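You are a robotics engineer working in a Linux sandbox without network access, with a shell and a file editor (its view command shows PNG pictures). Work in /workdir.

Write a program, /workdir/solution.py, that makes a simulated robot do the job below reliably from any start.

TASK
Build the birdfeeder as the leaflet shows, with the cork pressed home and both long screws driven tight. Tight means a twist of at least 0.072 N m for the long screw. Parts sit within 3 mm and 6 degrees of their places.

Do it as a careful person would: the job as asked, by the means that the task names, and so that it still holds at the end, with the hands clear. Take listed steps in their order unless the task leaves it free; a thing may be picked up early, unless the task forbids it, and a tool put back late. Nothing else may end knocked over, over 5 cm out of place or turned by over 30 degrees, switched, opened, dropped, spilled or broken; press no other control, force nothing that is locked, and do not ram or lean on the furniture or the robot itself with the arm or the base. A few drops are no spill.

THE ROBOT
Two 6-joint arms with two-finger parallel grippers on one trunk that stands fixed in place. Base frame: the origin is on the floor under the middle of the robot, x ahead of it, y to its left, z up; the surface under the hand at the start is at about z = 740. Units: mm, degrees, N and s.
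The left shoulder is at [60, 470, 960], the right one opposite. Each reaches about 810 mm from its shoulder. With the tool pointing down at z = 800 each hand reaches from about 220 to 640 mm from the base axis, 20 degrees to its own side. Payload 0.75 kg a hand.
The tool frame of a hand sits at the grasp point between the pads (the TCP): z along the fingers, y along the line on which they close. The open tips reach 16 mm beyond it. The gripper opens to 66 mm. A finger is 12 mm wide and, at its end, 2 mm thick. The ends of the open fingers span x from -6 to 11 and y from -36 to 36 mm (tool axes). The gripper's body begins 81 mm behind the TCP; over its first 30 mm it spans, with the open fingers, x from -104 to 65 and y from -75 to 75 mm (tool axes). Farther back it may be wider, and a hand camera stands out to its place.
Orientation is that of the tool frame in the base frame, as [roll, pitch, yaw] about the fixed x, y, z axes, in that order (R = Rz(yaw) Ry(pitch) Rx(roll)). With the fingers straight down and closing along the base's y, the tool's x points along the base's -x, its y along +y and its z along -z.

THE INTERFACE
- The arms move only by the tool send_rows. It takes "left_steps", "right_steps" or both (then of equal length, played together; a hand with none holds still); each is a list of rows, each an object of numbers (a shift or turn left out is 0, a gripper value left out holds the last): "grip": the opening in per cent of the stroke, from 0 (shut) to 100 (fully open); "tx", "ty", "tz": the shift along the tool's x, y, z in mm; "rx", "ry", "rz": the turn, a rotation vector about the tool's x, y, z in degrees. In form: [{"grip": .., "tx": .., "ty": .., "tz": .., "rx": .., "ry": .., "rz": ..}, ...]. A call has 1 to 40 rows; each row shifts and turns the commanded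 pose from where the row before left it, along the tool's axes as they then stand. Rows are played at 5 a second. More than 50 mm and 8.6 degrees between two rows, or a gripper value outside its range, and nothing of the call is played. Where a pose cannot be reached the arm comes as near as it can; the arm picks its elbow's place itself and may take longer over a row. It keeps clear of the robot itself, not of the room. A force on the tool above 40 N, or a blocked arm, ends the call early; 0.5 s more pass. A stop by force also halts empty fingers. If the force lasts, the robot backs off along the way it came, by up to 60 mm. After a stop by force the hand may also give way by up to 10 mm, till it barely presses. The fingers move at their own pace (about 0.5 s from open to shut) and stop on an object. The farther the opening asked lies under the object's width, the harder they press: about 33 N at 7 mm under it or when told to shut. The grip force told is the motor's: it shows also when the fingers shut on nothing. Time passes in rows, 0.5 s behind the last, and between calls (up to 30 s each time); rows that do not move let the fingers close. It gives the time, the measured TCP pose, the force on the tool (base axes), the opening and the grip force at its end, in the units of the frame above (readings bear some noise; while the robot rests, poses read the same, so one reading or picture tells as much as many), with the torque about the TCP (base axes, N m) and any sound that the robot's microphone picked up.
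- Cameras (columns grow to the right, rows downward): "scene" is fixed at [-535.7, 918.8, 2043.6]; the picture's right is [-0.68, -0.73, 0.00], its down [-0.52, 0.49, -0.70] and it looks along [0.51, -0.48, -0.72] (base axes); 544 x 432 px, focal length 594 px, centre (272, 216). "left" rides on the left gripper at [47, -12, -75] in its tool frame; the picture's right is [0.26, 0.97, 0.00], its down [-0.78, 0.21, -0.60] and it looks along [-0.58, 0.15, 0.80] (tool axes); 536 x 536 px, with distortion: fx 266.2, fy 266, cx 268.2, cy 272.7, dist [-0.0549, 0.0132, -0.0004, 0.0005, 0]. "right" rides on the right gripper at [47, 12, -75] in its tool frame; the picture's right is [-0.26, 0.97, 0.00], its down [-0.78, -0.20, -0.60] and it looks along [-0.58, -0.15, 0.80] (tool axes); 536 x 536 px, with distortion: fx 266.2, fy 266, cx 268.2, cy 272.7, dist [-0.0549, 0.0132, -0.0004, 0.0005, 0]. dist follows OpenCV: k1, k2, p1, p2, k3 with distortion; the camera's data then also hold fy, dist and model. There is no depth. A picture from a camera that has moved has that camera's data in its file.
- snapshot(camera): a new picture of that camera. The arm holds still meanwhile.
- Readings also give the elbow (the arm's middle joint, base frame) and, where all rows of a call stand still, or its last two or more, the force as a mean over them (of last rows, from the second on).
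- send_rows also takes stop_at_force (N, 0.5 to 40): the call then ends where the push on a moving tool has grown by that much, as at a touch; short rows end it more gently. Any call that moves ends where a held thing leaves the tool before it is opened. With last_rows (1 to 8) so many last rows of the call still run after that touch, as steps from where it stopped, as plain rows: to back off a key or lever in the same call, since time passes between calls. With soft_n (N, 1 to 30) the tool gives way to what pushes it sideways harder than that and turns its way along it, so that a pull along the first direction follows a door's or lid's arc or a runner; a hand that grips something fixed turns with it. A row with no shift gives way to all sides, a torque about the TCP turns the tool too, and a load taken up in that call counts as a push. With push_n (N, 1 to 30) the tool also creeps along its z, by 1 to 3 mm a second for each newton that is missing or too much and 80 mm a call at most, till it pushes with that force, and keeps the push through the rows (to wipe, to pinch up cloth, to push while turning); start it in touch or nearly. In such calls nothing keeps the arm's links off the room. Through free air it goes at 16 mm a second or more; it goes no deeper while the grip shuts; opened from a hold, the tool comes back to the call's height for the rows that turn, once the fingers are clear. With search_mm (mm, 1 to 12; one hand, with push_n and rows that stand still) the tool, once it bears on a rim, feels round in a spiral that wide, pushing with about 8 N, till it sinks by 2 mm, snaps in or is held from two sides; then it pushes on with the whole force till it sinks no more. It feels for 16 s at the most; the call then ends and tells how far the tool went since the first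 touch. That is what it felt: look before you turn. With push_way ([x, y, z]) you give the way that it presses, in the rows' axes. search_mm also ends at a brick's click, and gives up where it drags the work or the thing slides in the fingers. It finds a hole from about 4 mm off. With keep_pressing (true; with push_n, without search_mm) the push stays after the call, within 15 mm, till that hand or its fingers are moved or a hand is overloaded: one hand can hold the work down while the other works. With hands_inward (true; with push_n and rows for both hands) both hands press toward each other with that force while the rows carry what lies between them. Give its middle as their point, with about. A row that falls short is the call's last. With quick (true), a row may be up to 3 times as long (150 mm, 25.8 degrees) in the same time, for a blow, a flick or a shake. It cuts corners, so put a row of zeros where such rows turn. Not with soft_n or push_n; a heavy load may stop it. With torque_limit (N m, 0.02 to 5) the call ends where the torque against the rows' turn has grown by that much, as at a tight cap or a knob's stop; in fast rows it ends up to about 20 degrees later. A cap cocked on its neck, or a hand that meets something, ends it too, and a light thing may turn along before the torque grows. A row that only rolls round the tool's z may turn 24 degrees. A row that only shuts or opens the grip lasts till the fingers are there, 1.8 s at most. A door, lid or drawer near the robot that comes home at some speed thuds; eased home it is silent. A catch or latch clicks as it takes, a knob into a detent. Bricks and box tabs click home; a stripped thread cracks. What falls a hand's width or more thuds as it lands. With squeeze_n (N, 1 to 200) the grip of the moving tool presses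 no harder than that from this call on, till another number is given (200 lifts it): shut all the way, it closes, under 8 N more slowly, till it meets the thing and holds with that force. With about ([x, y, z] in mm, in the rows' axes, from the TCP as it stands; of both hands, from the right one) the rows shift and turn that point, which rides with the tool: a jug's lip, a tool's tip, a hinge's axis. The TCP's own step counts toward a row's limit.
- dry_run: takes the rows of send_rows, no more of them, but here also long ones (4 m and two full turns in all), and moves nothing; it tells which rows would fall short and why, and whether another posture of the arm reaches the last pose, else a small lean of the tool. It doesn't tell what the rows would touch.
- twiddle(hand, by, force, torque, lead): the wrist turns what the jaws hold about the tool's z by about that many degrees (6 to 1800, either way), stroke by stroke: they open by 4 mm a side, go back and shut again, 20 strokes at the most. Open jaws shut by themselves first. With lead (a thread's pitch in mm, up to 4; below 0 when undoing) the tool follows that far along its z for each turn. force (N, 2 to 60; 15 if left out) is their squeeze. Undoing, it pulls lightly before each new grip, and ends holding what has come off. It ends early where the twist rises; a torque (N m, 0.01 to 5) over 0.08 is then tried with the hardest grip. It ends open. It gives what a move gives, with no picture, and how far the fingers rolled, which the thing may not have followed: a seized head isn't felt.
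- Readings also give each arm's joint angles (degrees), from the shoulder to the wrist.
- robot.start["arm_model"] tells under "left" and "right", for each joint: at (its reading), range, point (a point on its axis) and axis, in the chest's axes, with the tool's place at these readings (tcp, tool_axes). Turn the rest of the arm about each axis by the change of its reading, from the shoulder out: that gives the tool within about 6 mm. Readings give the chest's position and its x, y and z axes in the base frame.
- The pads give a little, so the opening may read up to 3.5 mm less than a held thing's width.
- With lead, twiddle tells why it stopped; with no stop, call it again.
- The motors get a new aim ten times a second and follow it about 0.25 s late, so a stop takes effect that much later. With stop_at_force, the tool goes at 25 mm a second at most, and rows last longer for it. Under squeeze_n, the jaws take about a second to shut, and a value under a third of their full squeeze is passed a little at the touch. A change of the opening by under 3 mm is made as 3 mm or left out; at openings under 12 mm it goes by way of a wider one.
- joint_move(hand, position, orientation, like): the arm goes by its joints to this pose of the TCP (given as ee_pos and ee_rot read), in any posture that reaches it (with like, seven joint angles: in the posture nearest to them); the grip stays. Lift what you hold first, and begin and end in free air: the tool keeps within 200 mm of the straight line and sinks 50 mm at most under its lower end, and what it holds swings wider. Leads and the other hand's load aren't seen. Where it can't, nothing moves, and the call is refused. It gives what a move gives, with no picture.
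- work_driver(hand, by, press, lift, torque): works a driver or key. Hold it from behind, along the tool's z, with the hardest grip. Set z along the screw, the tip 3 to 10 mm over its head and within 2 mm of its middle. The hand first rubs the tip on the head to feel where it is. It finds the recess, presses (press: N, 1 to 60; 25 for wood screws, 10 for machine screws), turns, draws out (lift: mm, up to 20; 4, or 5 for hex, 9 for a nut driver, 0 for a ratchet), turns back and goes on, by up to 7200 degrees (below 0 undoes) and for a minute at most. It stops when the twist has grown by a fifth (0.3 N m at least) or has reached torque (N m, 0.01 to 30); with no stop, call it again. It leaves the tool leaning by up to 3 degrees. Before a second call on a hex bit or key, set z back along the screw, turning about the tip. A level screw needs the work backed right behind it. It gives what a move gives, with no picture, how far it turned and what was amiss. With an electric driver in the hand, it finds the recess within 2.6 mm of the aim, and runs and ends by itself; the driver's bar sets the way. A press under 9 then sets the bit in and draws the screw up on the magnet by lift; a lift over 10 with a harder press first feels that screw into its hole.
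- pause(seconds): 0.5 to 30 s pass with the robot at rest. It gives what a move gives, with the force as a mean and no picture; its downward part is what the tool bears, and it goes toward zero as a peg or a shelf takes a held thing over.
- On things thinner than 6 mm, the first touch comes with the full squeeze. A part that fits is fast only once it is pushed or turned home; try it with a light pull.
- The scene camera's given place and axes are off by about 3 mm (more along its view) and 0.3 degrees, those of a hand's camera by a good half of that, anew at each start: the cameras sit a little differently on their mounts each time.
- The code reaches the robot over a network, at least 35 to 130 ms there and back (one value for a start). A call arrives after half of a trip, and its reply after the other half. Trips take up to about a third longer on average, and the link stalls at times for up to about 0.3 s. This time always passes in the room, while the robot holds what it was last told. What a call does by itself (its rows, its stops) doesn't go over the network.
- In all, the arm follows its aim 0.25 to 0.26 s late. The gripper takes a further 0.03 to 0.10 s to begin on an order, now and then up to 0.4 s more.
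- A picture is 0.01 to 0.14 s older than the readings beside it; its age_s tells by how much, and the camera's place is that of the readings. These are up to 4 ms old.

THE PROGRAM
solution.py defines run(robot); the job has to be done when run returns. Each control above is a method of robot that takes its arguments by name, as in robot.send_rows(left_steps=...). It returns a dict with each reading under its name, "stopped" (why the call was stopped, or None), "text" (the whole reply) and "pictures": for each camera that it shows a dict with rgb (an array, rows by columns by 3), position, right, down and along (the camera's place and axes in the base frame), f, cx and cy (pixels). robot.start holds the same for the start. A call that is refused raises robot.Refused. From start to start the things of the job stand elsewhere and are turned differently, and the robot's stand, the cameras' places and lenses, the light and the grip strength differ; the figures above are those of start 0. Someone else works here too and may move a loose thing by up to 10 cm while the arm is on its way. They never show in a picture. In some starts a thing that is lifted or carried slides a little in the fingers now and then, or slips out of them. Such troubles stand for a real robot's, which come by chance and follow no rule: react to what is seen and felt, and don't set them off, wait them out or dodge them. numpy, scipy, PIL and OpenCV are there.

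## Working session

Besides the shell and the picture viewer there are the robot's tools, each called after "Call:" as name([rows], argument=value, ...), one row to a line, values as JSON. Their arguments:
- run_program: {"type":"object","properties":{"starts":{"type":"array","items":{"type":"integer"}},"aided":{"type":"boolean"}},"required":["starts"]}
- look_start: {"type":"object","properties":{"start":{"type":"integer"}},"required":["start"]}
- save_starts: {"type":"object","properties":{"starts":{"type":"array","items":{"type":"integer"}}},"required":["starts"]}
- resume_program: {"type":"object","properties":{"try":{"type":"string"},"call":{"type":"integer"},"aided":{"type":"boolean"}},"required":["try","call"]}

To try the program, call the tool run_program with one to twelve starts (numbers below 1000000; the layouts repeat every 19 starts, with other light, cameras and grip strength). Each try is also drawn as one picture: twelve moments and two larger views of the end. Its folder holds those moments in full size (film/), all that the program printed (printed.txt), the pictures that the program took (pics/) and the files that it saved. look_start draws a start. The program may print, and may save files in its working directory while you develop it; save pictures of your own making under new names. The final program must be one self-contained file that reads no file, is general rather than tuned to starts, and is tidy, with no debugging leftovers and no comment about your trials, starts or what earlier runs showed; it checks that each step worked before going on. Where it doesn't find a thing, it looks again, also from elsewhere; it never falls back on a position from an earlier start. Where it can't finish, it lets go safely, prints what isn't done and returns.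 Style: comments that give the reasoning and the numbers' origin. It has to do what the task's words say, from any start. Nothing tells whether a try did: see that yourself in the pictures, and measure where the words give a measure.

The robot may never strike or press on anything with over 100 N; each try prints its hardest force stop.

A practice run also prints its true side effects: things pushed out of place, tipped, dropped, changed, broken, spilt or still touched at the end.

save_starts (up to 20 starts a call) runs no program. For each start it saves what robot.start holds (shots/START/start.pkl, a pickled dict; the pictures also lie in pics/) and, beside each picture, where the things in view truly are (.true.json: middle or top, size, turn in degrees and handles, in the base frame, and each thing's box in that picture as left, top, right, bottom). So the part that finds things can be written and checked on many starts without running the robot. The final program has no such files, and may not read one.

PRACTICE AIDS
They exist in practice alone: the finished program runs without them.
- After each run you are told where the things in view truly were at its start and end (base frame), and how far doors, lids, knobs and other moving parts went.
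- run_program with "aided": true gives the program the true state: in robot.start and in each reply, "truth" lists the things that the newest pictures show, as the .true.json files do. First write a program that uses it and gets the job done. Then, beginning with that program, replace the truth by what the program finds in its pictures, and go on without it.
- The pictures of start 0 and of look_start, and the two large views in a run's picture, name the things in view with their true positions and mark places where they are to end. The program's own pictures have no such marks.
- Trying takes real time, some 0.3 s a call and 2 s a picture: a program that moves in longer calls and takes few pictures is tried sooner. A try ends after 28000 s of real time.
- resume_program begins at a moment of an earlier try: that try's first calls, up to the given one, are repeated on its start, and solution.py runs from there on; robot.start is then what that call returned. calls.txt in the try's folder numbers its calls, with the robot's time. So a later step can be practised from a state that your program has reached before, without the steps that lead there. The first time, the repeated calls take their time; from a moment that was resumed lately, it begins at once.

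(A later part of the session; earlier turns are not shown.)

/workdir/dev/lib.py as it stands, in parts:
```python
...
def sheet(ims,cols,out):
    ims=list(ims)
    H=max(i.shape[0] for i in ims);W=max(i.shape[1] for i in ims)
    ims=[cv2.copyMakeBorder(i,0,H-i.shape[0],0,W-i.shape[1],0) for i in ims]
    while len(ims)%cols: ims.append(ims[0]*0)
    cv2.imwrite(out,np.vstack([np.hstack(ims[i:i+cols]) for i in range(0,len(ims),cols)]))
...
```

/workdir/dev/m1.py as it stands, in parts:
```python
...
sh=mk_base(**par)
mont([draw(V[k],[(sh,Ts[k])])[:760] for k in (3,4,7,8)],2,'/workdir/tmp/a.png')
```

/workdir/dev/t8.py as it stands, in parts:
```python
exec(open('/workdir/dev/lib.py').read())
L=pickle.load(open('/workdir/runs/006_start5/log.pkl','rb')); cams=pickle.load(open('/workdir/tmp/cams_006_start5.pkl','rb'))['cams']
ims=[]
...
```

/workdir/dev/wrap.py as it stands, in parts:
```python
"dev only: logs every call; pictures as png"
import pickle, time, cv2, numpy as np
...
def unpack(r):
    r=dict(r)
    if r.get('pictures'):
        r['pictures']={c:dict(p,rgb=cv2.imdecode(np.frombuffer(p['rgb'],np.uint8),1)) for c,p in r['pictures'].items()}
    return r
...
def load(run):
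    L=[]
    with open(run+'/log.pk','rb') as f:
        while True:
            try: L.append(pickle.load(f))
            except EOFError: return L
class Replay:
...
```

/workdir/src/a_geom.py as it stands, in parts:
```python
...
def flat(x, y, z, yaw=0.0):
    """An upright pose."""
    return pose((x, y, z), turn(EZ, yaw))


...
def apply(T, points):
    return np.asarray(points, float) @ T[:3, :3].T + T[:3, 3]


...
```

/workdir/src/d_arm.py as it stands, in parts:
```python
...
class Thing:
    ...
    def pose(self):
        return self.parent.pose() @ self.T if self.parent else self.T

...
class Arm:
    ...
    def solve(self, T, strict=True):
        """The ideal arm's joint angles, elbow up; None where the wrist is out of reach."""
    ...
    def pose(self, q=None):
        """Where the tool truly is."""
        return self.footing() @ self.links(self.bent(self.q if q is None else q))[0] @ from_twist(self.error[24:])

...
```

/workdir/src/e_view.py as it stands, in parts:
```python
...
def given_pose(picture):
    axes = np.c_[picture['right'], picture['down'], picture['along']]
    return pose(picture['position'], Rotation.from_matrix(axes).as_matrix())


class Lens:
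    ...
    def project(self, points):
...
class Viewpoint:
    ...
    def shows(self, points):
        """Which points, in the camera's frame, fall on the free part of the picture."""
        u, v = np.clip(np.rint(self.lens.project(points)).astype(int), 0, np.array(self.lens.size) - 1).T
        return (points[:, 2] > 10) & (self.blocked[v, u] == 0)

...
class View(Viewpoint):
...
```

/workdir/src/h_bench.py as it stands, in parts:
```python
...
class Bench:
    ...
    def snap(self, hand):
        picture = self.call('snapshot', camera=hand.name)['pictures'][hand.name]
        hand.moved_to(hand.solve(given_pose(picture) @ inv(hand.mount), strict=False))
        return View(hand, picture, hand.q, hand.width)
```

Call:
run_program(starts=[19,20,21,22,23,24,25,26,27,28], aided=true)

```text
start 19: the program ran to its end; ended at 89 s after 33 calls; force stops 0; side effects: none; picture: runs/012_start19/film.png
truly, at the start (base frame, mm): feeder base middle [447.0, 30.0, 754.0], turned -104.0 degrees; seed wedge middle [261.0, 10.0, 756.0], turned -78.0 degrees; feeder gable middle [453.0, 395.0, 790.0], turned -99.0 degrees; clear pane middle [410.0, 265.0, 782.0], turned -90.0 degrees; feeder perch middle [215.0, 283.0, 746.0], turned -91.0 degrees; feeder gable middle [260.0, 479.0, 790.0], turned -115.0 degrees; clear pane middle [470.0, 265.0, 782.0], turned -90.0 degrees; feeder perch middle [368.0, 313.0, 746.0], turned -92.0 degrees; green feeder roof middle [255.0, -277.0, 761.0], turned -84.0 degrees; feeder hanger middle [411.0, -225.0, 771.0], turned -105.0 degrees; filler cork middle [216.0, 136.0, 752.0], turned 28.0 degrees; long screw middle [480.0, -160.0, 812.0], turned -90.0 degrees; long screw middle [480.0, -210.0, 812.0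], turned -90.0 degrees; electric cross screwdriver middle [479.0, -332.0, 899.0], turned -90.0 degrees; way bar (green end pushed in: it drives in; red: o middle [474.0, -332.0, 848.0], slid to 5.0 (shut -5.0, open 5.0); cross screwdriver middle [480.0, -416.0, 841.0], turned -90.0 degrees
truly, at the end (base frame, mm): feeder base middle [447.0, 30.0, 754.0], turned -104.0 degrees; seed wedge middle [261.0, 10.0, 756.0], turned -78.0 degrees; feeder gable middle [453.0, 395.0, 790.0], turned -99.0 degrees; clear pane middle [410.0, 265.0, 782.0], turned -90.0 degrees; feeder perch middle [215.0, 283.0, 746.0], turned -91.0 degrees; feeder gable middle [260.0, 479.0, 790.0], turned -115.0 degrees; clear pane middle [470.0, 265.0, 782.0], turned -90.0 degrees; feeder perch middle [368.0, 313.0, 746.0], turned -92.0 degrees; green feeder roof middle [255.0, -277.0, 761.0], turned -84.0 degrees; feeder hanger middle [411.0, -225.0, 771.0], turned -105.0 degrees; filler cork middle [216.0, 136.0, 752.0], turned 28.0 degrees; long screw middle [480.0, -160.0, 812.0], turned -90.0 degrees; long screw middle [480.0, -210.0, 812.0], turned -90.0 degrees; cross screwdriver middle [480.0, -416.0, 841.0], turned -90.0 degrees; electric cross screwdriver middle [479.0, -332.0, 899.0], turned -90.0 degrees
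truly, parts that move: way bar (green end pushed in: it drives in; red: o slides from -5 (shut) to 5 (open) mm: 5 at the start, 5 to 5 on the way, 5 at the end; electric cross screwdriver shaft turns from 0 (shut) to 360 (open) degrees: 0 at the start, 0 to 0 on the way, 0 at the end
outlooks 2.7079052925109863
left 8 353.5992396299334 123 50.6 35.81470441818237
right 14 24.495269332266712 0 89.4 60.559693813323975

start 20: the program ran to its end; ended at 87 s after 33 calls; force stops 0; side effects: none; picture: runs/012_start20/film.png
truly, at the start (base frame, mm): feeder base middle [467.0, 62.0, 754.0], turned 90.0 degrees; seed wedge middle [246.0, 108.0, 756.0], turned -82.0 degrees; feeder gable middle [495.0, 433.0, 790.0], turned -121.0 degrees; clear pane middle [460.0, 265.0, 782.0], turned -90.0 degrees; feeder perch middle [261.0, 302.0, 746.0], turned -89.0 degrees; feeder gable middle [364.0, 489.0, 790.0], turned -107.0 degrees; clear pane middle [520.0, 265.0, 782.0], turned -90.0 degrees; feeder perch middle [390.0, 337.0, 746.0], turned -88.0 degrees; green feeder roof middle [312.0, -206.0, 761.0], turned -90.0 degrees; feeder hanger middle [444.0, -233.0, 771.0], turned -96.0 degrees; filler cork middle [489.0, -102.0, 752.0], turned 147.0 degrees; long screw middle [530.0, -160.0, 812.0], turned -90.0 degrees; long screw middle [530.0, -210.0, 812.0], turned -90.0 degrees; electric cross screwdriver middle [529.0, -333.0, 899.0], turned -90.0 degrees; cross screwdriver middle [530.0, -416.0, 841.0], turned -90.0 degrees; leaflet middle [749.0, 279.0, 873.0], turned -100.0 degrees
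truly, at the end (base frame, mm): feeder base middle [467.0, 62.0, 754.0], turned 90.0 degrees; seed wedge middle [246.0, 108.0, 756.0], turned -82.0 degrees; feeder gable middle [495.0, 433.0, 790.0], turned -121.0 degrees; clear pane middle [460.0, 265.0, 782.0], turned -90.0 degrees; feeder perch middle [261.0, 302.0, 746.0], turned -89.0 degrees; feeder gable middle [364.0, 489.0, 790.0], turned -107.0 degrees; clear pane middle [520.0, 265.0, 782.0], turned -90.0 degrees; feeder perch middle [390.0, 337.0, 746.0], turned -88.0 degrees; green feeder roof middle [312.0, -206.0, 761.0], turned -90.0 degrees; feeder hanger middle [444.0, -233.0, 771.0], turned -96.0 degrees; filler cork middle [489.0, -102.0, 752.0], turned 147.0 degrees; long screw middle [530.0, -160.0, 812.0], turned -90.0 degrees; long screw middle [530.0, -210.0, 812.0], turned -90.0 degrees; cross screwdriver middle [530.0, -416.0, 841.0], turned -90.0 degrees; electric cross screwdriver middle [529.0, -333.0, 899.0], turned -90.0 degrees; way bar (green end pushed in: it drives in; red: o middle [524.0, -333.0, 848.0], slid to 5.0 (shut -5.0, open 5.0)
truly, parts that move: electric cross screwdriver shaft turns from 0 (shut) to 360 (open) degrees: 0 at the start, 0 to 0 on the way, 0 at the end; way bar (green end pushed in: it drives in; red: o slides from -5 (shut) to 5 (open) mm: 5 at the start, 5 to 5 on the way, 5 at the end
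outlooks 2.478177785873413
left 8 350.58429838244285 122 51.8 36.032591342926025
right 14 12.208137346741799 3 87.1 58.50779700279236

start 21: the program ran to its end; ended at 87 s after 35 calls; force stops 0; side effects: none; picture: runs/012_start21/film.png
truly, at the start (base frame, mm): feeder base middle [532.0, 33.0, 754.0], turned -82.0 degrees; seed wedge middle [254.0, -25.0, 756.0], turned -67.0 degrees; feeder gable middle [478.0, 474.0, 790.0], turned -70.0 degrees; clear pane middle [460.0, 265.0, 782.0], turned -90.0 degrees; feeder perch middle [246.0, 269.0, 746.0], turned -81.0 degrees; feeder gable middle [337.0, 467.0, 790.0], turned -120.0 degrees; clear pane middle [520.0, 265.0, 782.0], turned -90.0 degrees; feeder perch middle [349.0, 290.0, 756.0], turned -90.0 degrees; green feeder roof middle [308.0, -235.0, 761.0], turned -86.0 degrees; feeder hanger middle [467.0, -261.0, 771.0], turned -95.0 degrees; filler cork middle [592.0, -157.0, 752.0], turned -120.0 degrees; long screw middle [530.0, -160.0, 812.0], turned -90.0 degrees; long screw middle [530.0, -210.0, 812.0], turned -90.0 degrees; electric cross screwdriver middle [529.0, -333.0, 899.0], turned -90.0 degrees; way bar (green end pushed in: it drives in; red: o middle [524.0, -333.0, 848.0], slid to 5.0 (shut -5.0, open 5.0); electric cross screwdriver shaft middle [530.0, -333.0, 795.0], turned to 0.0 degrees (shut 0.0, open 360.0)
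truly, at the end (base frame, mm): feeder base middle [532.0, 33.0, 754.0], turned -82.0 degrees; seed wedge middle [254.0, -25.0, 756.0], turned -67.0 degrees; feeder gable middle [478.0, 474.0, 790.0], turned -70.0 degrees; clear pane middle [460.0, 265.0, 782.0], turned -90.0 degrees; feeder perch middle [246.0, 269.0, 746.0], turned -81.0 degrees; feeder gable middle [337.0, 467.0, 790.0], turned -120.0 degrees; clear pane middle [520.0, 265.0, 782.0], turned -90.0 degrees; feeder perch middle [349.0, 290.0, 756.0], turned -90.0 degrees; green feeder roof middle [308.0, -235.0, 761.0], turned -86.0 degrees; feeder hanger middle [467.0, -261.0, 771.0], turned -95.0 degrees; filler cork middle [592.0, -157.0, 752.0], turned -120.0 degrees; long screw middle [530.0, -160.0, 812.0], turned -90.0 degrees; long screw middle [530.0, -210.0, 812.0], turned -90.0 degrees; cross screwdriver middle [530.0, -416.0, 841.0], turned -90.0 degrees; electric cross screwdriver middle [529.0, -333.0, 899.0], turned -90.0 degrees; way bar (green end pushed in: it drives in; red: o middle [524.0, -333.0, 848.0], slid to 5.0 (shut -5.0, open 5.0)
truly, parts that move: way bar (green end pushed in: it drives in; red: o slides from -5 (shut) to 5 (open) mm: 5 at the start, 5 to 5 on the way, 5 at the end; electric cross screwdriver shaft turns from 0 (shut) to 360 (open) degrees: 0 at the start, 0 to 0 on the way, 0 at the end
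outlooks 2.190950870513916
left 8 392.6316697094776 154 49.0 32.77724361419678
right 15 7.594336186971336 1 87.1 57.689430475234985

start 22: the program ran to its end; ended at 87 s after 34 calls; force stops 0; side effects: none; picture: runs/012_start22/film.png
truly, at the start (base frame, mm): feeder base middle [498.0, -21.0, 754.0], turned -175.0 degrees; seed wedge middle [408.0, 261.0, 756.0], turned -102.0 degrees; feeder gable middle [512.0, 352.0, 790.0], turned -63.0 degrees; clear pane middle [460.0, 215.0, 782.0], turned -90.0 degrees; feeder perch middle [239.0, 136.0, 746.0], turned -105.0 degrees; feeder gable middle [392.0, 377.0, 790.0], turned -83.0 degrees; clear pane middle [520.0, 215.0, 782.0], turned -90.0 degrees; feeder perch middle [349.0, 240.0, 756.0], turned -90.0 degrees; green feeder roof middle [367.0, -282.0, 761.0], turned -108.0 degrees; feeder hanger middle [671.0, -225.0, 771.0], turned -89.0 degrees; filler cork middle [258.0, -112.0, 752.0], turned -75.0 degrees; long screw middle [530.0, -210.0, 812.0], turned -90.0 degrees; long screw middle [530.0, -260.0, 812.0], turned -90.0 degrees; electric cross screwdriver middle [529.0, -383.0, 899.0], turned -90.0 degrees; cross screwdriver middle [530.0, -466.0, 841.0], turned -90.0 degrees
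truly, at the end (base frame, mm): feeder base middle [498.0, -21.0, 754.0], turned -175.0 degrees; seed wedge middle [408.0, 261.0, 756.0], turned -102.0 degrees; feeder gable middle [512.0, 352.0, 790.0], turned -63.0 degrees; clear pane middle [460.0, 215.0, 782.0], turned -90.0 degrees; feeder perch middle [239.0, 136.0, 746.0], turned -105.0 degrees; feeder gable middle [392.0, 377.0, 790.0], turned -83.0 degrees; clear pane middle [520.0, 215.0, 782.0], turned -90.0 degrees; feeder perch middle [349.0, 240.0, 756.0], turned -90.0 degrees; green feeder roof middle [367.0, -282.0, 761.0], turned -108.0 degrees; feeder hanger middle [671.0, -225.0, 771.0], turned -89.0 degrees; filler cork middle [258.0, -112.0, 752.0], turned -75.0 degrees; long screw middle [530.0, -210.0, 812.0], turned -90.0 degrees; long screw middle [530.0, -260.0, 812.0], turned -90.0 degrees; electric cross screwdriver middle [529.0, -383.0, 899.0], turned -90.0 degrees; cross screwdriver middle [530.0, -466.0, 841.0], turned -90.0 degrees; way bar (green end pushed in: it drives in; red: o middle [524.0, -383.0, 848.0], slid to 5.0 (shut -5.0, open 5.0)
truly, parts that move: way bar (green end pushed in: it drives in; red: o slides from -5 (shut) to 5 (open) mm: 5 at the start, 5 to 5 on the way, 5 at the end; electric cross screwdriver shaft turns from 0 (shut) to 360 (open) degrees: 0 at the start, 0 to 0 on the way, 0 at the end
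outlooks 2.4897937774658203
left 8 356.80338405185057 100 44.8 32.33263802528381
right 14 23.744391590104872 0 87.0 58.92218804359436

start 23: the program ran to its end; ended at 97 s after 34 calls; force stops 0; side effects: none; picture: runs/012_start23/film.png
truly, at the start (base frame, mm): feeder base middle [511.0, 14.0, 754.0], turned 29.0 degrees; seed wedge middle [309.0, 90.0, 756.0], turned -73.0 degrees; feeder gable middle [456.0, 488.0, 790.0], turned -81.0 degrees; clear pane middle [510.0, 265.0, 782.0], turned -90.0 degrees; feeder perch middle [341.0, 290.0, 756.0], turned -90.0 degrees; feeder gable middle [335.0, 442.0, 790.0], turned -61.0 degrees; clear pane middle [570.0, 265.0, 782.0], turned -90.0 degrees; feeder perch middle [463.0, 290.0, 746.0], turned -88.0 degrees; green feeder roof middle [340.0, -278.0, 761.0], turned -92.0 degrees; feeder hanger middle [465.0, -258.0, 771.0], turned -96.0 degrees; filler cork middle [322.0, -8.0, 752.0], turned -100.0 degrees; long screw middle [580.0, -160.0, 812.0], turned -90.0 degrees; long screw middle [580.0, -210.0, 812.0], turned -90.0 degrees; electric cross screwdriver middle [579.0, -333.0, 899.0], turned -90.0 degrees; cross screwdriver middle [580.0, -416.0, 841.0], turned -90.0 degrees
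truly, at the end (base frame, mm): feeder base middle [511.0, 14.0, 754.0], turned 29.0 degrees; seed wedge middle [309.0, 90.0, 756.0], turned -73.0 degrees; feeder gable middle [456.0, 488.0, 790.0], turned -81.0 degrees; clear pane middle [510.0, 265.0, 782.0], turned -90.0 degrees; feeder perch middle [341.0, 290.0, 756.0], turned -90.0 degrees; feeder gable middle [335.0, 442.0, 790.0], turned -61.0 degrees; clear pane middle [570.0, 265.0, 782.0], turned -90.0 degrees; feeder perch middle [463.0, 290.0, 746.0], turned -88.0 degrees; green feeder roof middle [340.0, -278.0, 761.0], turned -92.0 degrees; feeder hanger middle [465.0, -258.0, 771.0], turned -96.0 degrees; filler cork middle [322.0, -8.0, 752.0], turned -100.0 degrees; long screw middle [580.0, -160.0, 812.0], turned -90.0 degrees; long screw middle [580.0, -210.0, 812.0], turned -90.0 degrees; electric cross screwdriver middle [579.0, -333.0, 899.0], turned -90.0 degrees; cross screwdriver middle [580.0, -416.0, 841.0], turned -90.0 degrees; way bar (green end pushed in: it drives in; red: o middle [574.0, -333.0, 848.0], slid to 5.0 (shut -5.0, open 5.0)
truly, parts that move: electric cross screwdriver shaft turns from 0 (shut) to 360 (open) degrees: 0 at the start, 0 to 0 on the way, 0 at the end; way bar (green end pushed in: it drives in; red: o slides from -5 (shut) to 5 (open) mm: 5 at the start, 5 to 5 on the way, 5 at the end
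outlooks 2.1359763145446777
left 8 364.55303213425043 145 51.6 33.36456036567688
right 14 10.862942677852484 0 96.6 59.94063687324524

start 24: the program ran to its end; ended at 83 s after 33 calls; force stops 0; side effects: none; picture: runs/012_start24/film.png
truly, at the start (base frame, mm): feeder base middle [443.0, 48.0, 754.0], turned -79.0 degrees; seed wedge middle [255.0, 87.0, 756.0], turned -109.0 degrees; feeder gable middle [473.0, 521.0, 790.0], turned -72.0 degrees; clear pane middle [460.0, 315.0, 782.0], turned -90.0 degrees; feeder perch middle [244.0, 328.0, 746.0], turned -78.0 degrees; feeder gable middle [309.0, 494.0, 790.0], turned -82.0 degrees; clear pane middle [520.0, 315.0, 782.0], turned -90.0 degrees; feeder perch middle [349.0, 340.0, 756.0], turned -90.0 degrees; green feeder roof middle [305.0, -219.0, 761.0], turned -92.0 degrees; feeder hanger middle [428.0, -191.0, 771.0], turned -85.0 degrees; filler cork middle [403.0, 250.0, 752.0], turned -101.0 degrees; long screw middle [530.0, -110.0, 812.0], turned -90.0 degrees; long screw middle [530.0, -160.0, 812.0], turned -90.0 degrees; electric cross screwdriver middle [529.0, -282.0, 899.0], turned -90.0 degrees; way bar (green end pushed in: it drives in; red: o middle [524.0, -282.0, 848.0], slid to 5.0 (shut -5.0, open 5.0); electric cross screwdriver shaft middle [530.0, -282.0, 795.0], turned to 0.0 degrees (shut 0.0, open 360.0)
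truly, at the end (base frame, mm): feeder base middle [443.0, 48.0, 754.0], turned -79.0 degrees; seed wedge middle [255.0, 87.0, 756.0], turned -109.0 degrees; feeder gable middle [473.0, 521.0, 790.0], turned -72.0 degrees; clear pane middle [460.0, 315.0, 782.0], turned -90.0 degrees; feeder perch middle [244.0, 328.0, 746.0], turned -78.0 degrees; feeder gable middle [309.0, 494.0, 790.0], turned -82.0 degrees; clear pane middle [520.0, 315.0, 782.0], turned -90.0 degrees; feeder perch middle [349.0, 340.0, 756.0], turned -90.0 degrees; green feeder roof middle [305.0, -219.0, 761.0], turned -92.0 degrees; feeder hanger middle [428.0, -191.0, 771.0], turned -85.0 degrees; filler cork middle [403.0, 250.0, 752.0], turned -101.0 degrees; long screw middle [530.0, -110.0, 812.0], turned -90.0 degrees; long screw middle [530.0, -160.0, 812.0], turned -90.0 degrees; cross screwdriver middle [530.0, -366.0, 841.0], turned -90.0 degrees; electric cross screwdriver middle [529.0, -282.0, 899.0], turned -90.0 degrees; way bar (green end pushed in: it drives in; red: o middle [524.0, -282.0, 848.0], slid to 5.0 (shut -5.0, open 5.0)
truly, parts that move: way bar (green end pushed in: it drives in; red: o slides from -5 (shut) to 5 (open) mm: 5 at the start, 5 to 5 on the way, 5 at the end; electric cross screwdriver shaft turns from 0 (shut) to 360 (open) degrees: 0 at the start, 0 to 0 on the way, 0 at the end
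outlooks 2.3138911724090576
left 8 345.2131215286797 119 49.9 35.05650758743286
right 14 6.93311820073072 0 83.0 56.28520941734314

start 25: the program ran to its end; ended at 91 s after 34 calls; force stops 0; side effects: none; picture: runs/012_start25/film.png
truly, at the start (base frame, mm): feeder base middle [438.0, -23.0, 754.0], turned -90.0 degrees; seed wedge middle [247.0, 4.0, 756.0], turned -106.0 degrees; feeder gable middle [499.0, 350.0, 790.0], turned -83.0 degrees; clear pane middle [460.0, 215.0, 782.0], turned -90.0 degrees; feeder perch middle [394.0, 224.0, 746.0], turned -95.0 degrees; feeder gable middle [273.0, 408.0, 790.0], turned -118.0 degrees; clear pane middle [520.0, 215.0, 782.0], turned -90.0 degrees; feeder perch middle [349.0, 240.0, 756.0], turned -90.0 degrees; green feeder roof middle [333.0, -361.0, 761.0], turned -113.0 degrees; feeder hanger middle [708.0, -209.0, 771.0], turned 23.0 degrees; filler cork middle [390.0, -194.0, 752.0], turned 177.0 degrees; long screw middle [530.0, -210.0, 812.0], turned -90.0 degrees; long screw middle [530.0, -260.0, 812.0], turned -90.0 degrees; electric cross screwdriver middle [529.0, -382.0, 899.0], turned -90.0 degrees; cross screwdriver middle [530.0, -466.0, 841.0], turned -90.0 degrees; leaflet middle [675.0, 123.0, 873.0], turned -86.0 degrees
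truly, at the end (base frame, mm): feeder base middle [438.0, -23.0, 754.0], turned -90.0 degrees; seed wedge middle [247.0, 4.0, 756.0], turned -106.0 degrees; feeder gable middle [499.0, 350.0, 790.0], turned -83.0 degrees; clear pane middle [460.0, 215.0, 782.0], turned -90.0 degrees; feeder perch middle [394.0, 224.0, 746.0], turned -95.0 degrees; feeder gable middle [273.0, 408.0, 790.0], turned -118.0 degrees; clear pane middle [520.0, 215.0, 782.0], turned -90.0 degrees; feeder perch middle [349.0, 240.0, 756.0], turned -90.0 degrees; green feeder roof middle [333.0, -361.0, 761.0], turned -113.0 degrees; feeder hanger middle [708.0, -209.0, 771.0], turned 23.0 degrees; filler cork middle [390.0, -194.0, 752.0], turned 177.0 degrees; long screw middle [530.0, -210.0, 812.0], turned -90.0 degrees; long screw middle [530.0, -260.0, 812.0], turned -90.0 degrees; electric cross screwdriver middle [529.0, -382.0, 899.0], turned -90.0 degrees; cross screwdriver middle [530.0, -466.0, 841.0], turned -90.0 degrees; way bar (green end pushed in: it drives in; red: o middle [524.0, -382.0, 848.0], slid to 5.0 (shut -5.0, open 5.0)
truly, parts that move: way bar (green end pushed in: it drives in; red: o slides from -5 (shut) to 5 (open) mm: 5 at the start, 5 to 5 on the way, 5 at the end; electric cross screwdriver shaft turns from 0 (shut) to 360 (open) degrees: 0 at the start, 0 to 0 on the way, 0 at the end
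outlooks 2.1986587047576904
left 8 341.12919879418416 115 48.5 32.88742470741272
right 14 17.800245540115895 3 90.6 58.768720865249634

start 26: the program ran to its end; ended at 89 s after 34 calls; force stops 0; side effects: none; picture: runs/012_start26/film.png
truly, at the start (base frame, mm): feeder base middle [487.0, 21.0, 754.0], turned -146.0 degrees; seed wedge middle [263.0, 14.0, 756.0], turned -86.0 degrees; feeder gable middle [554.0, 413.0, 790.0], turned -104.0 degrees; clear pane middle [460.0, 265.0, 782.0], turned -90.0 degrees; feeder perch middle [258.0, 306.0, 746.0], turned -93.0 degrees; feeder gable middle [449.0, 487.0, 790.0], turned -106.0 degrees; clear pane middle [520.0, 265.0, 782.0], turned -90.0 degrees; feeder perch middle [414.0, 294.0, 746.0], turned -87.0 degrees; green feeder roof middle [340.0, -299.0, 761.0], turned -89.0 degrees; feeder hanger middle [463.0, -308.0, 771.0], turned -93.0 degrees; filler cork middle [631.0, -182.0, 752.0], turned -16.0 degrees; long screw middle [530.0, -160.0, 812.0], turned -90.0 degrees; long screw middle [530.0, -210.0, 812.0], turned -90.0 degrees; electric cross screwdriver middle [529.0, -333.0, 899.0], turned -90.0 degrees; electric cross screwdriver shaft middle [530.0, -333.0, 795.0], turned to 0.0 degrees (shut 0.0, open 360.0); cross screwdriver middle [530.0, -416.0, 841.0], turned -90.0 degrees
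truly, at the end (base frame, mm): feeder base middle [487.0, 21.0, 754.0], turned -146.0 degrees; seed wedge middle [263.0, 14.0, 756.0], turned -86.0 degrees; feeder gable middle [554.0, 413.0, 790.0], turned -104.0 degrees; clear pane middle [460.0, 265.0, 782.0], turned -90.0 degrees; feeder perch middle [258.0, 306.0, 746.0], turned -93.0 degrees; feeder gable middle [449.0, 487.0, 790.0], turned -106.0 degrees; clear pane middle [520.0, 265.0, 782.0], turned -90.0 degrees; feeder perch middle [414.0, 294.0, 746.0], turned -87.0 degrees; green feeder roof middle [340.0, -299.0, 761.0], turned -89.0 degrees; feeder hanger middle [463.0, -308.0, 771.0], turned -93.0 degrees; filler cork middle [631.0, -182.0, 752.0], turned -16.0 degrees; cross screwdriver middle [530.0, -416.0, 841.0], turned -90.0 degrees; electric cross screwdriver middle [529.0, -333.0, 899.0], turned -90.0 degrees
truly, parts that move: electric cross screwdriver shaft turns from 0 (shut) to 360 (open) degrees: 0 at the start, 0 to 0 on the way, 0 at the end; way bar (green end pushed in: it drives in; red: o slides from -5 (shut) to 5 (open) mm: 5 at the start, 5 to 5 on the way, 5 at the end
outlooks 2.5682923793792725
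left 8 407.4731263975725 193 50.3 34.5389986038208
right 14 25.464363488960565 0 89.2 58.80650019645691

start 27: the program ran to its end; ended at 89 s after 33 calls; force stops 0; side effects: none; picture: runs/012_start27/film.png
truly, at the start (base frame, mm): feeder base middle [548.0, 91.0, 754.0], turned -87.0 degrees; seed wedge middle [275.0, 27.0, 756.0], turned -173.0 degrees; feeder gable middle [616.0, 467.0, 790.0], turned -72.0 degrees; clear pane middle [460.0, 315.0, 782.0], turned -90.0 degrees; feeder perch middle [271.0, 221.0, 746.0], turned -68.0 degrees; feeder gable middle [387.0, 509.0, 790.0], turned -127.0 degrees; clear pane middle [520.0, 315.0, 782.0], turned -90.0 degrees; feeder perch middle [383.0, 309.0, 746.0], turned -100.0 degrees; green feeder roof middle [345.0, -216.0, 761.0], turned -86.0 degrees; feeder hanger middle [528.0, -61.0, 771.0], turned 6.0 degrees; filler cork middle [384.0, -5.0, 752.0], turned -96.0 degrees; long screw middle [530.0, -110.0, 812.0], turned -90.0 degrees; long screw middle [530.0, -160.0, 812.0], turned -90.0 degrees; electric cross screwdriver middle [529.0, -283.0, 899.0], turned -90.0 degrees; way bar (green end pushed in: it drives in; red: o middle [524.0, -283.0, 848.0], slid to 5.0 (shut -5.0, open 5.0)
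truly, at the end (base frame, mm): feeder base middle [548.0, 91.0, 754.0], turned -87.0 degrees; seed wedge middle [275.0, 27.0, 756.0], turned -173.0 degrees; feeder gable middle [616.0, 467.0, 790.0], turned -72.0 degrees; clear pane middle [460.0, 315.0, 782.0], turned -90.0 degrees; feeder perch middle [271.0, 221.0, 746.0], turned -68.0 degrees; feeder gable middle [387.0, 509.0, 790.0], turned -127.0 degrees; clear pane middle [520.0, 315.0, 782.0], turned -90.0 degrees; feeder perch middle [383.0, 309.0, 746.0], turned -100.0 degrees; green feeder roof middle [345.0, -216.0, 761.0], turned -86.0 degrees; feeder hanger middle [528.0, -61.0, 771.0], turned 6.0 degrees; filler cork middle [384.0, -5.0, 752.0], turned -96.0 degrees; long screw middle [530.0, -110.0, 812.0], turned -90.0 degrees; long screw middle [530.0, -160.0, 812.0], turned -90.0 degrees; cross screwdriver middle [530.0, -366.0, 841.0], turned -90.0 degrees; electric cross screwdriver middle [529.0, -283.0, 899.0], turned -90.0 degrees; way bar (green end pushed in: it drives in; red: o middle [524.0, -283.0, 848.0], slid to 5.0 (shut -5.0, open 5.0)
truly, parts that move: way bar (green end pushed in: it drives in; red: o slides from -5 (shut) to 5 (open) mm: 5 at the start, 5 to 5 on the way, 5 at the end; electric cross screwdriver shaft turns from 0 (shut) to 360 (open) degrees: 0 at the start, 0 to 0 on the way, 0 at the end
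outlooks 1.0175154209136963
left 8 349.6017608096973 121 52.6 32.60795497894287
right 14 9.91230369487132 3 89.0 55.103373527526855

start 28: the program ran to its end; ended at 79 s after 31 calls; force stops 0; side effects: none; picture: runs/012_start28/film.png
truly, at the start (base frame, mm): feeder base middle [366.0, -57.0, 754.0], turned -94.0 degrees; seed wedge middle [198.0, 43.0, 756.0], turned -91.0 degrees; feeder gable middle [414.0, 361.0, 790.0], turned -69.0 degrees; clear pane middle [410.0, 215.0, 782.0], turned -90.0 degrees; feeder perch middle [188.0, 228.0, 746.0], turned -92.0 degrees; feeder gable middle [259.0, 395.0, 790.0], turned -65.0 degrees; clear pane middle [470.0, 215.0, 782.0], turned -90.0 degrees; feeder perch middle [323.0, 230.0, 746.0], turned -92.0 degrees; green feeder roof middle [251.0, -312.0, 761.0], turned -89.0 degrees; feeder hanger middle [408.0, -365.0, 771.0], turned -74.0 degrees; filler cork middle [418.0, -236.0, 752.0], turned -179.0 degrees; long screw middle [480.0, -210.0, 812.0], turned -90.0 degrees; long screw middle [480.0, -260.0, 812.0], turned -90.0 degrees; electric cross screwdriver middle [479.0, -382.0, 899.0], turned -90.0 degrees; way bar (green end pushed in: it drives in; red: o middle [474.0, -382.0, 848.0], slid to 5.0 (shut -5.0, open 5.0); cross screwdriver middle [480.0, -466.0, 841.0], turned -90.0 degrees
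truly, at the end (base frame, mm): feeder base middle [366.0, -57.0, 754.0], turned -94.0 degrees; seed wedge middle [198.0, 43.0, 756.0], turned -91.0 degrees; feeder gable middle [414.0, 361.0, 790.0], turned -69.0 degrees; clear pane middle [410.0, 215.0, 782.0], turned -90.0 degrees; feeder perch middle [188.0, 228.0, 746.0], turned -92.0 degrees; feeder gable middle [259.0, 395.0, 790.0], turned -65.0 degrees; clear pane middle [470.0, 215.0, 782.0], turned -90.0 degrees; feeder perch middle [323.0, 230.0, 746.0], turned -92.0 degrees; green feeder roof middle [251.0, -312.0, 761.0], turned -89.0 degrees; feeder hanger middle [408.0, -365.0, 771.0], turned -74.0 degrees; filler cork middle [418.0, -236.0, 752.0], turned -179.0 degrees; long screw middle [480.0, -210.0, 812.0], turned -90.0 degrees; long screw middle [480.0, -260.0, 812.0], turned -90.0 degrees; electric cross screwdriver middle [479.0, -382.0, 899.0], turned -90.0 degrees; cross screwdriver middle [480.0, -466.0, 841.0], turned -90.0 degrees; way bar (green end pushed in: it drives in; red: o middle [474.0, -382.0, 848.0], slid to 5.0 (shut -5.0, open 5.0)
truly, parts that move: way bar (green end pushed in: it drives in; red: o slides from -5 (shut) to 5 (open) mm: 5 at the start, 5 to 5 on the way, 5 at the end; electric cross screwdriver shaft turns from 0 (shut) to 360 (open) degrees: 0 at the start, 0 to 0 on the way, 0 at the end
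outlooks 0.9867744445800781
left 8 287.7358934744707 72 45.1 29.803271770477295
right 13 29.79903647672586 4 78.8 52.205745697021484
```

```bash
cd /workdir && cat > dev/pics.py <<'E'
exec(open('/workdir/dev/lib.py').read())
sys.path.insert(0,'/workdir/dev')
from wrap import *
run=glob.glob('/workdir/runs/'+sys.argv[1]+'*')[0]; L=load(run)
idx=[i for i,l in enumerate(L) if l[0]=='snapshot']
if len(sys.argv)>2:
    if ':' in sys.argv[2]:
        a,b=map(int,sys.argv[2].split(':')); idx=[i for i in idx if a<=i<=b]
    else: idx=list(map(int,sys.argv[2].split(',')))
sz=int(sys.argv[3]) if len(sys.argv)>3 else 300
ims=[]
for i in idx:
    (n,p),=unpack(L[i][2])['pictures'].items()
    im=cv2.resize(p['rgb'][::-1,::-1,::-1],(sz,sz),interpolation=cv2.INTER_AREA if sz<536 else cv2.INTER_CUBIC); cv2.putText(im,f'{i} {n}',(3,14),0,.5,(0,255,255)); ims.append(im)
sheet(ims,min(len(ims),max(1,1500//sz)),'/workdir/tmp/a.png')
E
python dev/pics.py 012_start27
```

```text
(no output)
```

View /workdir/tmp/a.png

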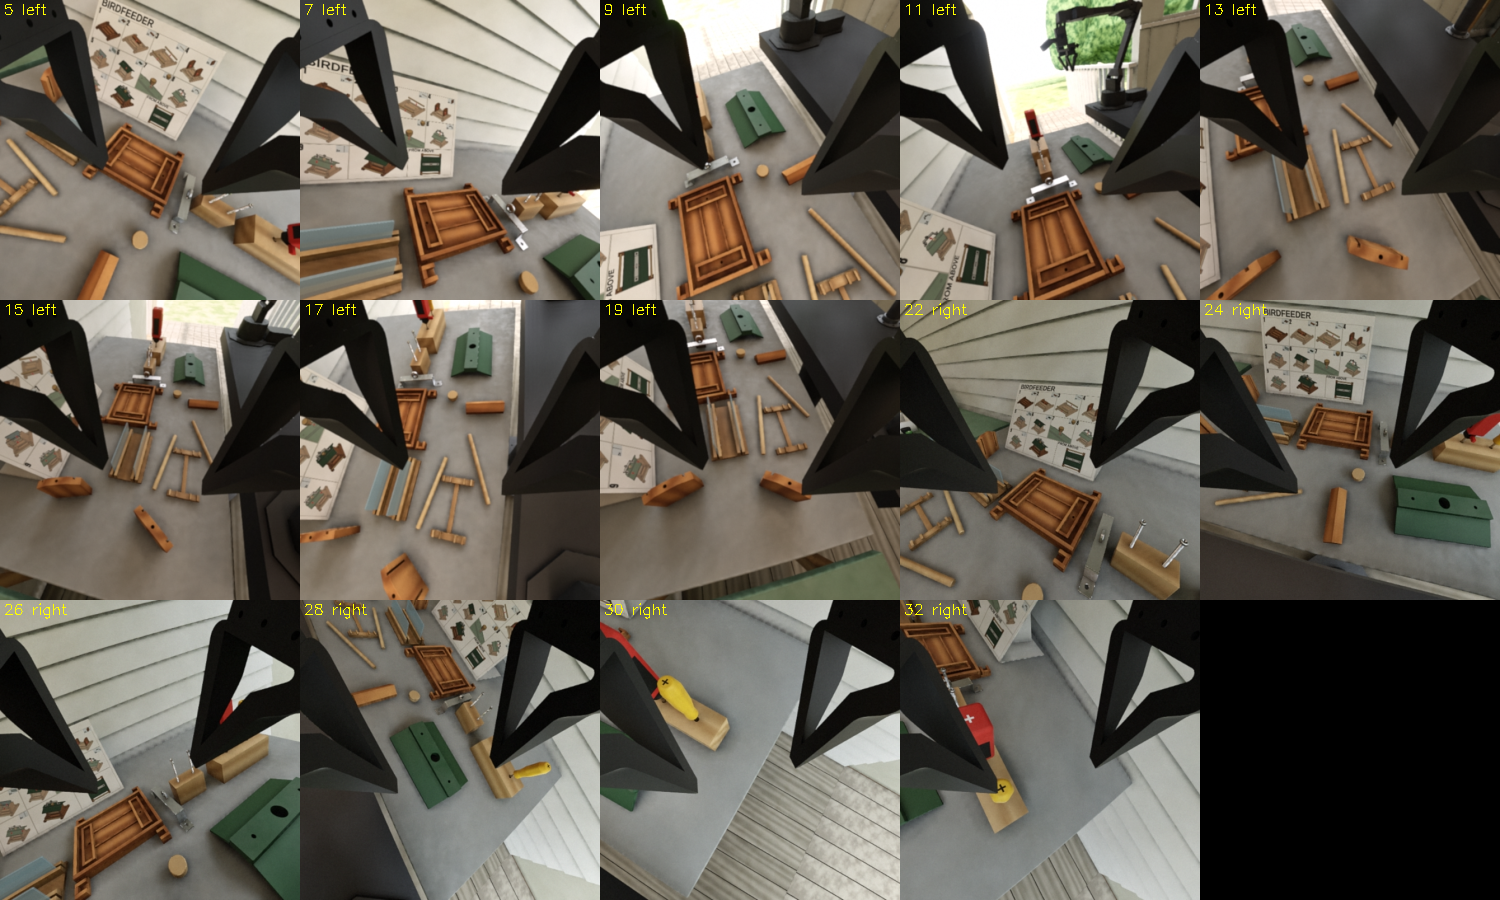

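```bash
cd /workdir && cat > dev/sv.py <<'E'
exec(open('/workdir/dev/lib.py').read())
sys.path.insert(0,'/workdir/dev')
from wrap import *
LAY=pickle.load(open('/workdir/tmp/lay.pkl','rb'))
NAMES={'feeder base':BASE,'seed wedge':WEDGE,'feeder gable':GABLE,'clear pane':PANE,'feeder perch':PERCH,'green feeder roof':ROOF,'feeder hanger':HANGER,'filler cork':CORK,'long screw':SCREW,'electric cross screwdriver':DRIVER,'cross screwdriver':HAND_DRIVER}
def truths(tr):
    out=[]
    for t in tr:
        k=NAMES.get(t['name'])
        if k is None: continue
        z={PERCH:t['centre'][2],DRIVER:758,HAND_DRIVER:740}.get(k,t['foot_top_z'][0])
        out.append((k,flat(*t['centre'][:2],z,t['yaw'])))
    P=np.mean([T[:3,3] for k,T in out if k is PANE],0); sx,sy=round((P[0]-490)/50)*50,round((P[1]-265)/50)*50
    out+=[(PANE_RACK,flat(490+sx,265+sy,740,-90)),(PERCH_RACK,flat(320+sx,290+sy,740,-90)),(SCREW_BLOCK,flat(530+sx,-185+sy,740,-90)),(DRIVER_BLOCK,flat(530+sx,-374.3+sy,740,-90))]
    return out
def layout(run): return int(run.rstrip('/').split('start')[-1])%19
def views_of(run,n=None):
    r=Replay(run); b=Bench(r); V=[]
    for l in r.L:
        if l[0]=='snapshot':
            (nm,p),=unpack(l[2])['pictures'].items(); h=getattr(b,nm)
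            V.append((h,p,h.solve(given_pose(p)@inv(h.mount),strict=False)))
    return b,V[:n]
E
cat > dev/c1.py <<'E'
exec(open('/workdir/dev/sv.py').read())
for run in sorted(glob.glob('/workdir/runs/012_*')):
    b,V=views_of(run); tr=truths(LAY[layout(run)])
    for h in b.hands:
        # crude statistics: colours of all pixels, as log ratios
        X=[];W=[]
        for hh,p,q in V:
            if hh is not h: continue
            v=View(h,p,q,66); pts=apply(inv(v.pose()),CELLS); ok=v.shows(pts); px=np.rint(v.lens.project(pts[ok])).astype(int)
            im=np.log(cv2.GaussianBlur(v.image,(0,0),1.2)+6); uv=np.stack([im[...,0]-im[...,1],im[...,1]-im[...,2]],2)
            w=np.median(uv[px[:,1],px[:,0]],0); W.append(w)
            X.append(uv[(v.blocked==0)&(v.image.max(2)>45)]-w)
        X=np.vstack(X); H=np.histogram2d(X[:,1],X[:,0],bins=(150,150),range=((-.4,1.6),(-.7,1.3)))[0]
        im=np.clip(np.log1p(H)*36,0,255).astype(np.uint8)[::-1]; im=cv2.cvtColor(cv2.resize(im,(300,300),interpolation=0),cv2.COLOR_GRAY2BGR)
        for u in(-.5,0,.5,1): cv2.line(im,(int((u+.7)*150),0),(int((u+.7)*150),300),(0,0,120))
        for u in(0,.5,1): cv2.line(im,(0,int(300-(u+.4)*150)),(300,int(300-(u+.4)*150)),(0,0,120))
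        cv2.putText(im,run[-2:]+h.name+' %.2f %.2f sd %.2f'%(*np.mean(W,0),np.std(W,0).max()),(2,12),0,.4,(0,255,255))
        globals().setdefault('ims',[]).append(im)
sheet(ims,5,'/workdir/tmp/a.png')
E
python dev/c1.py
```

```text
(no output)
```

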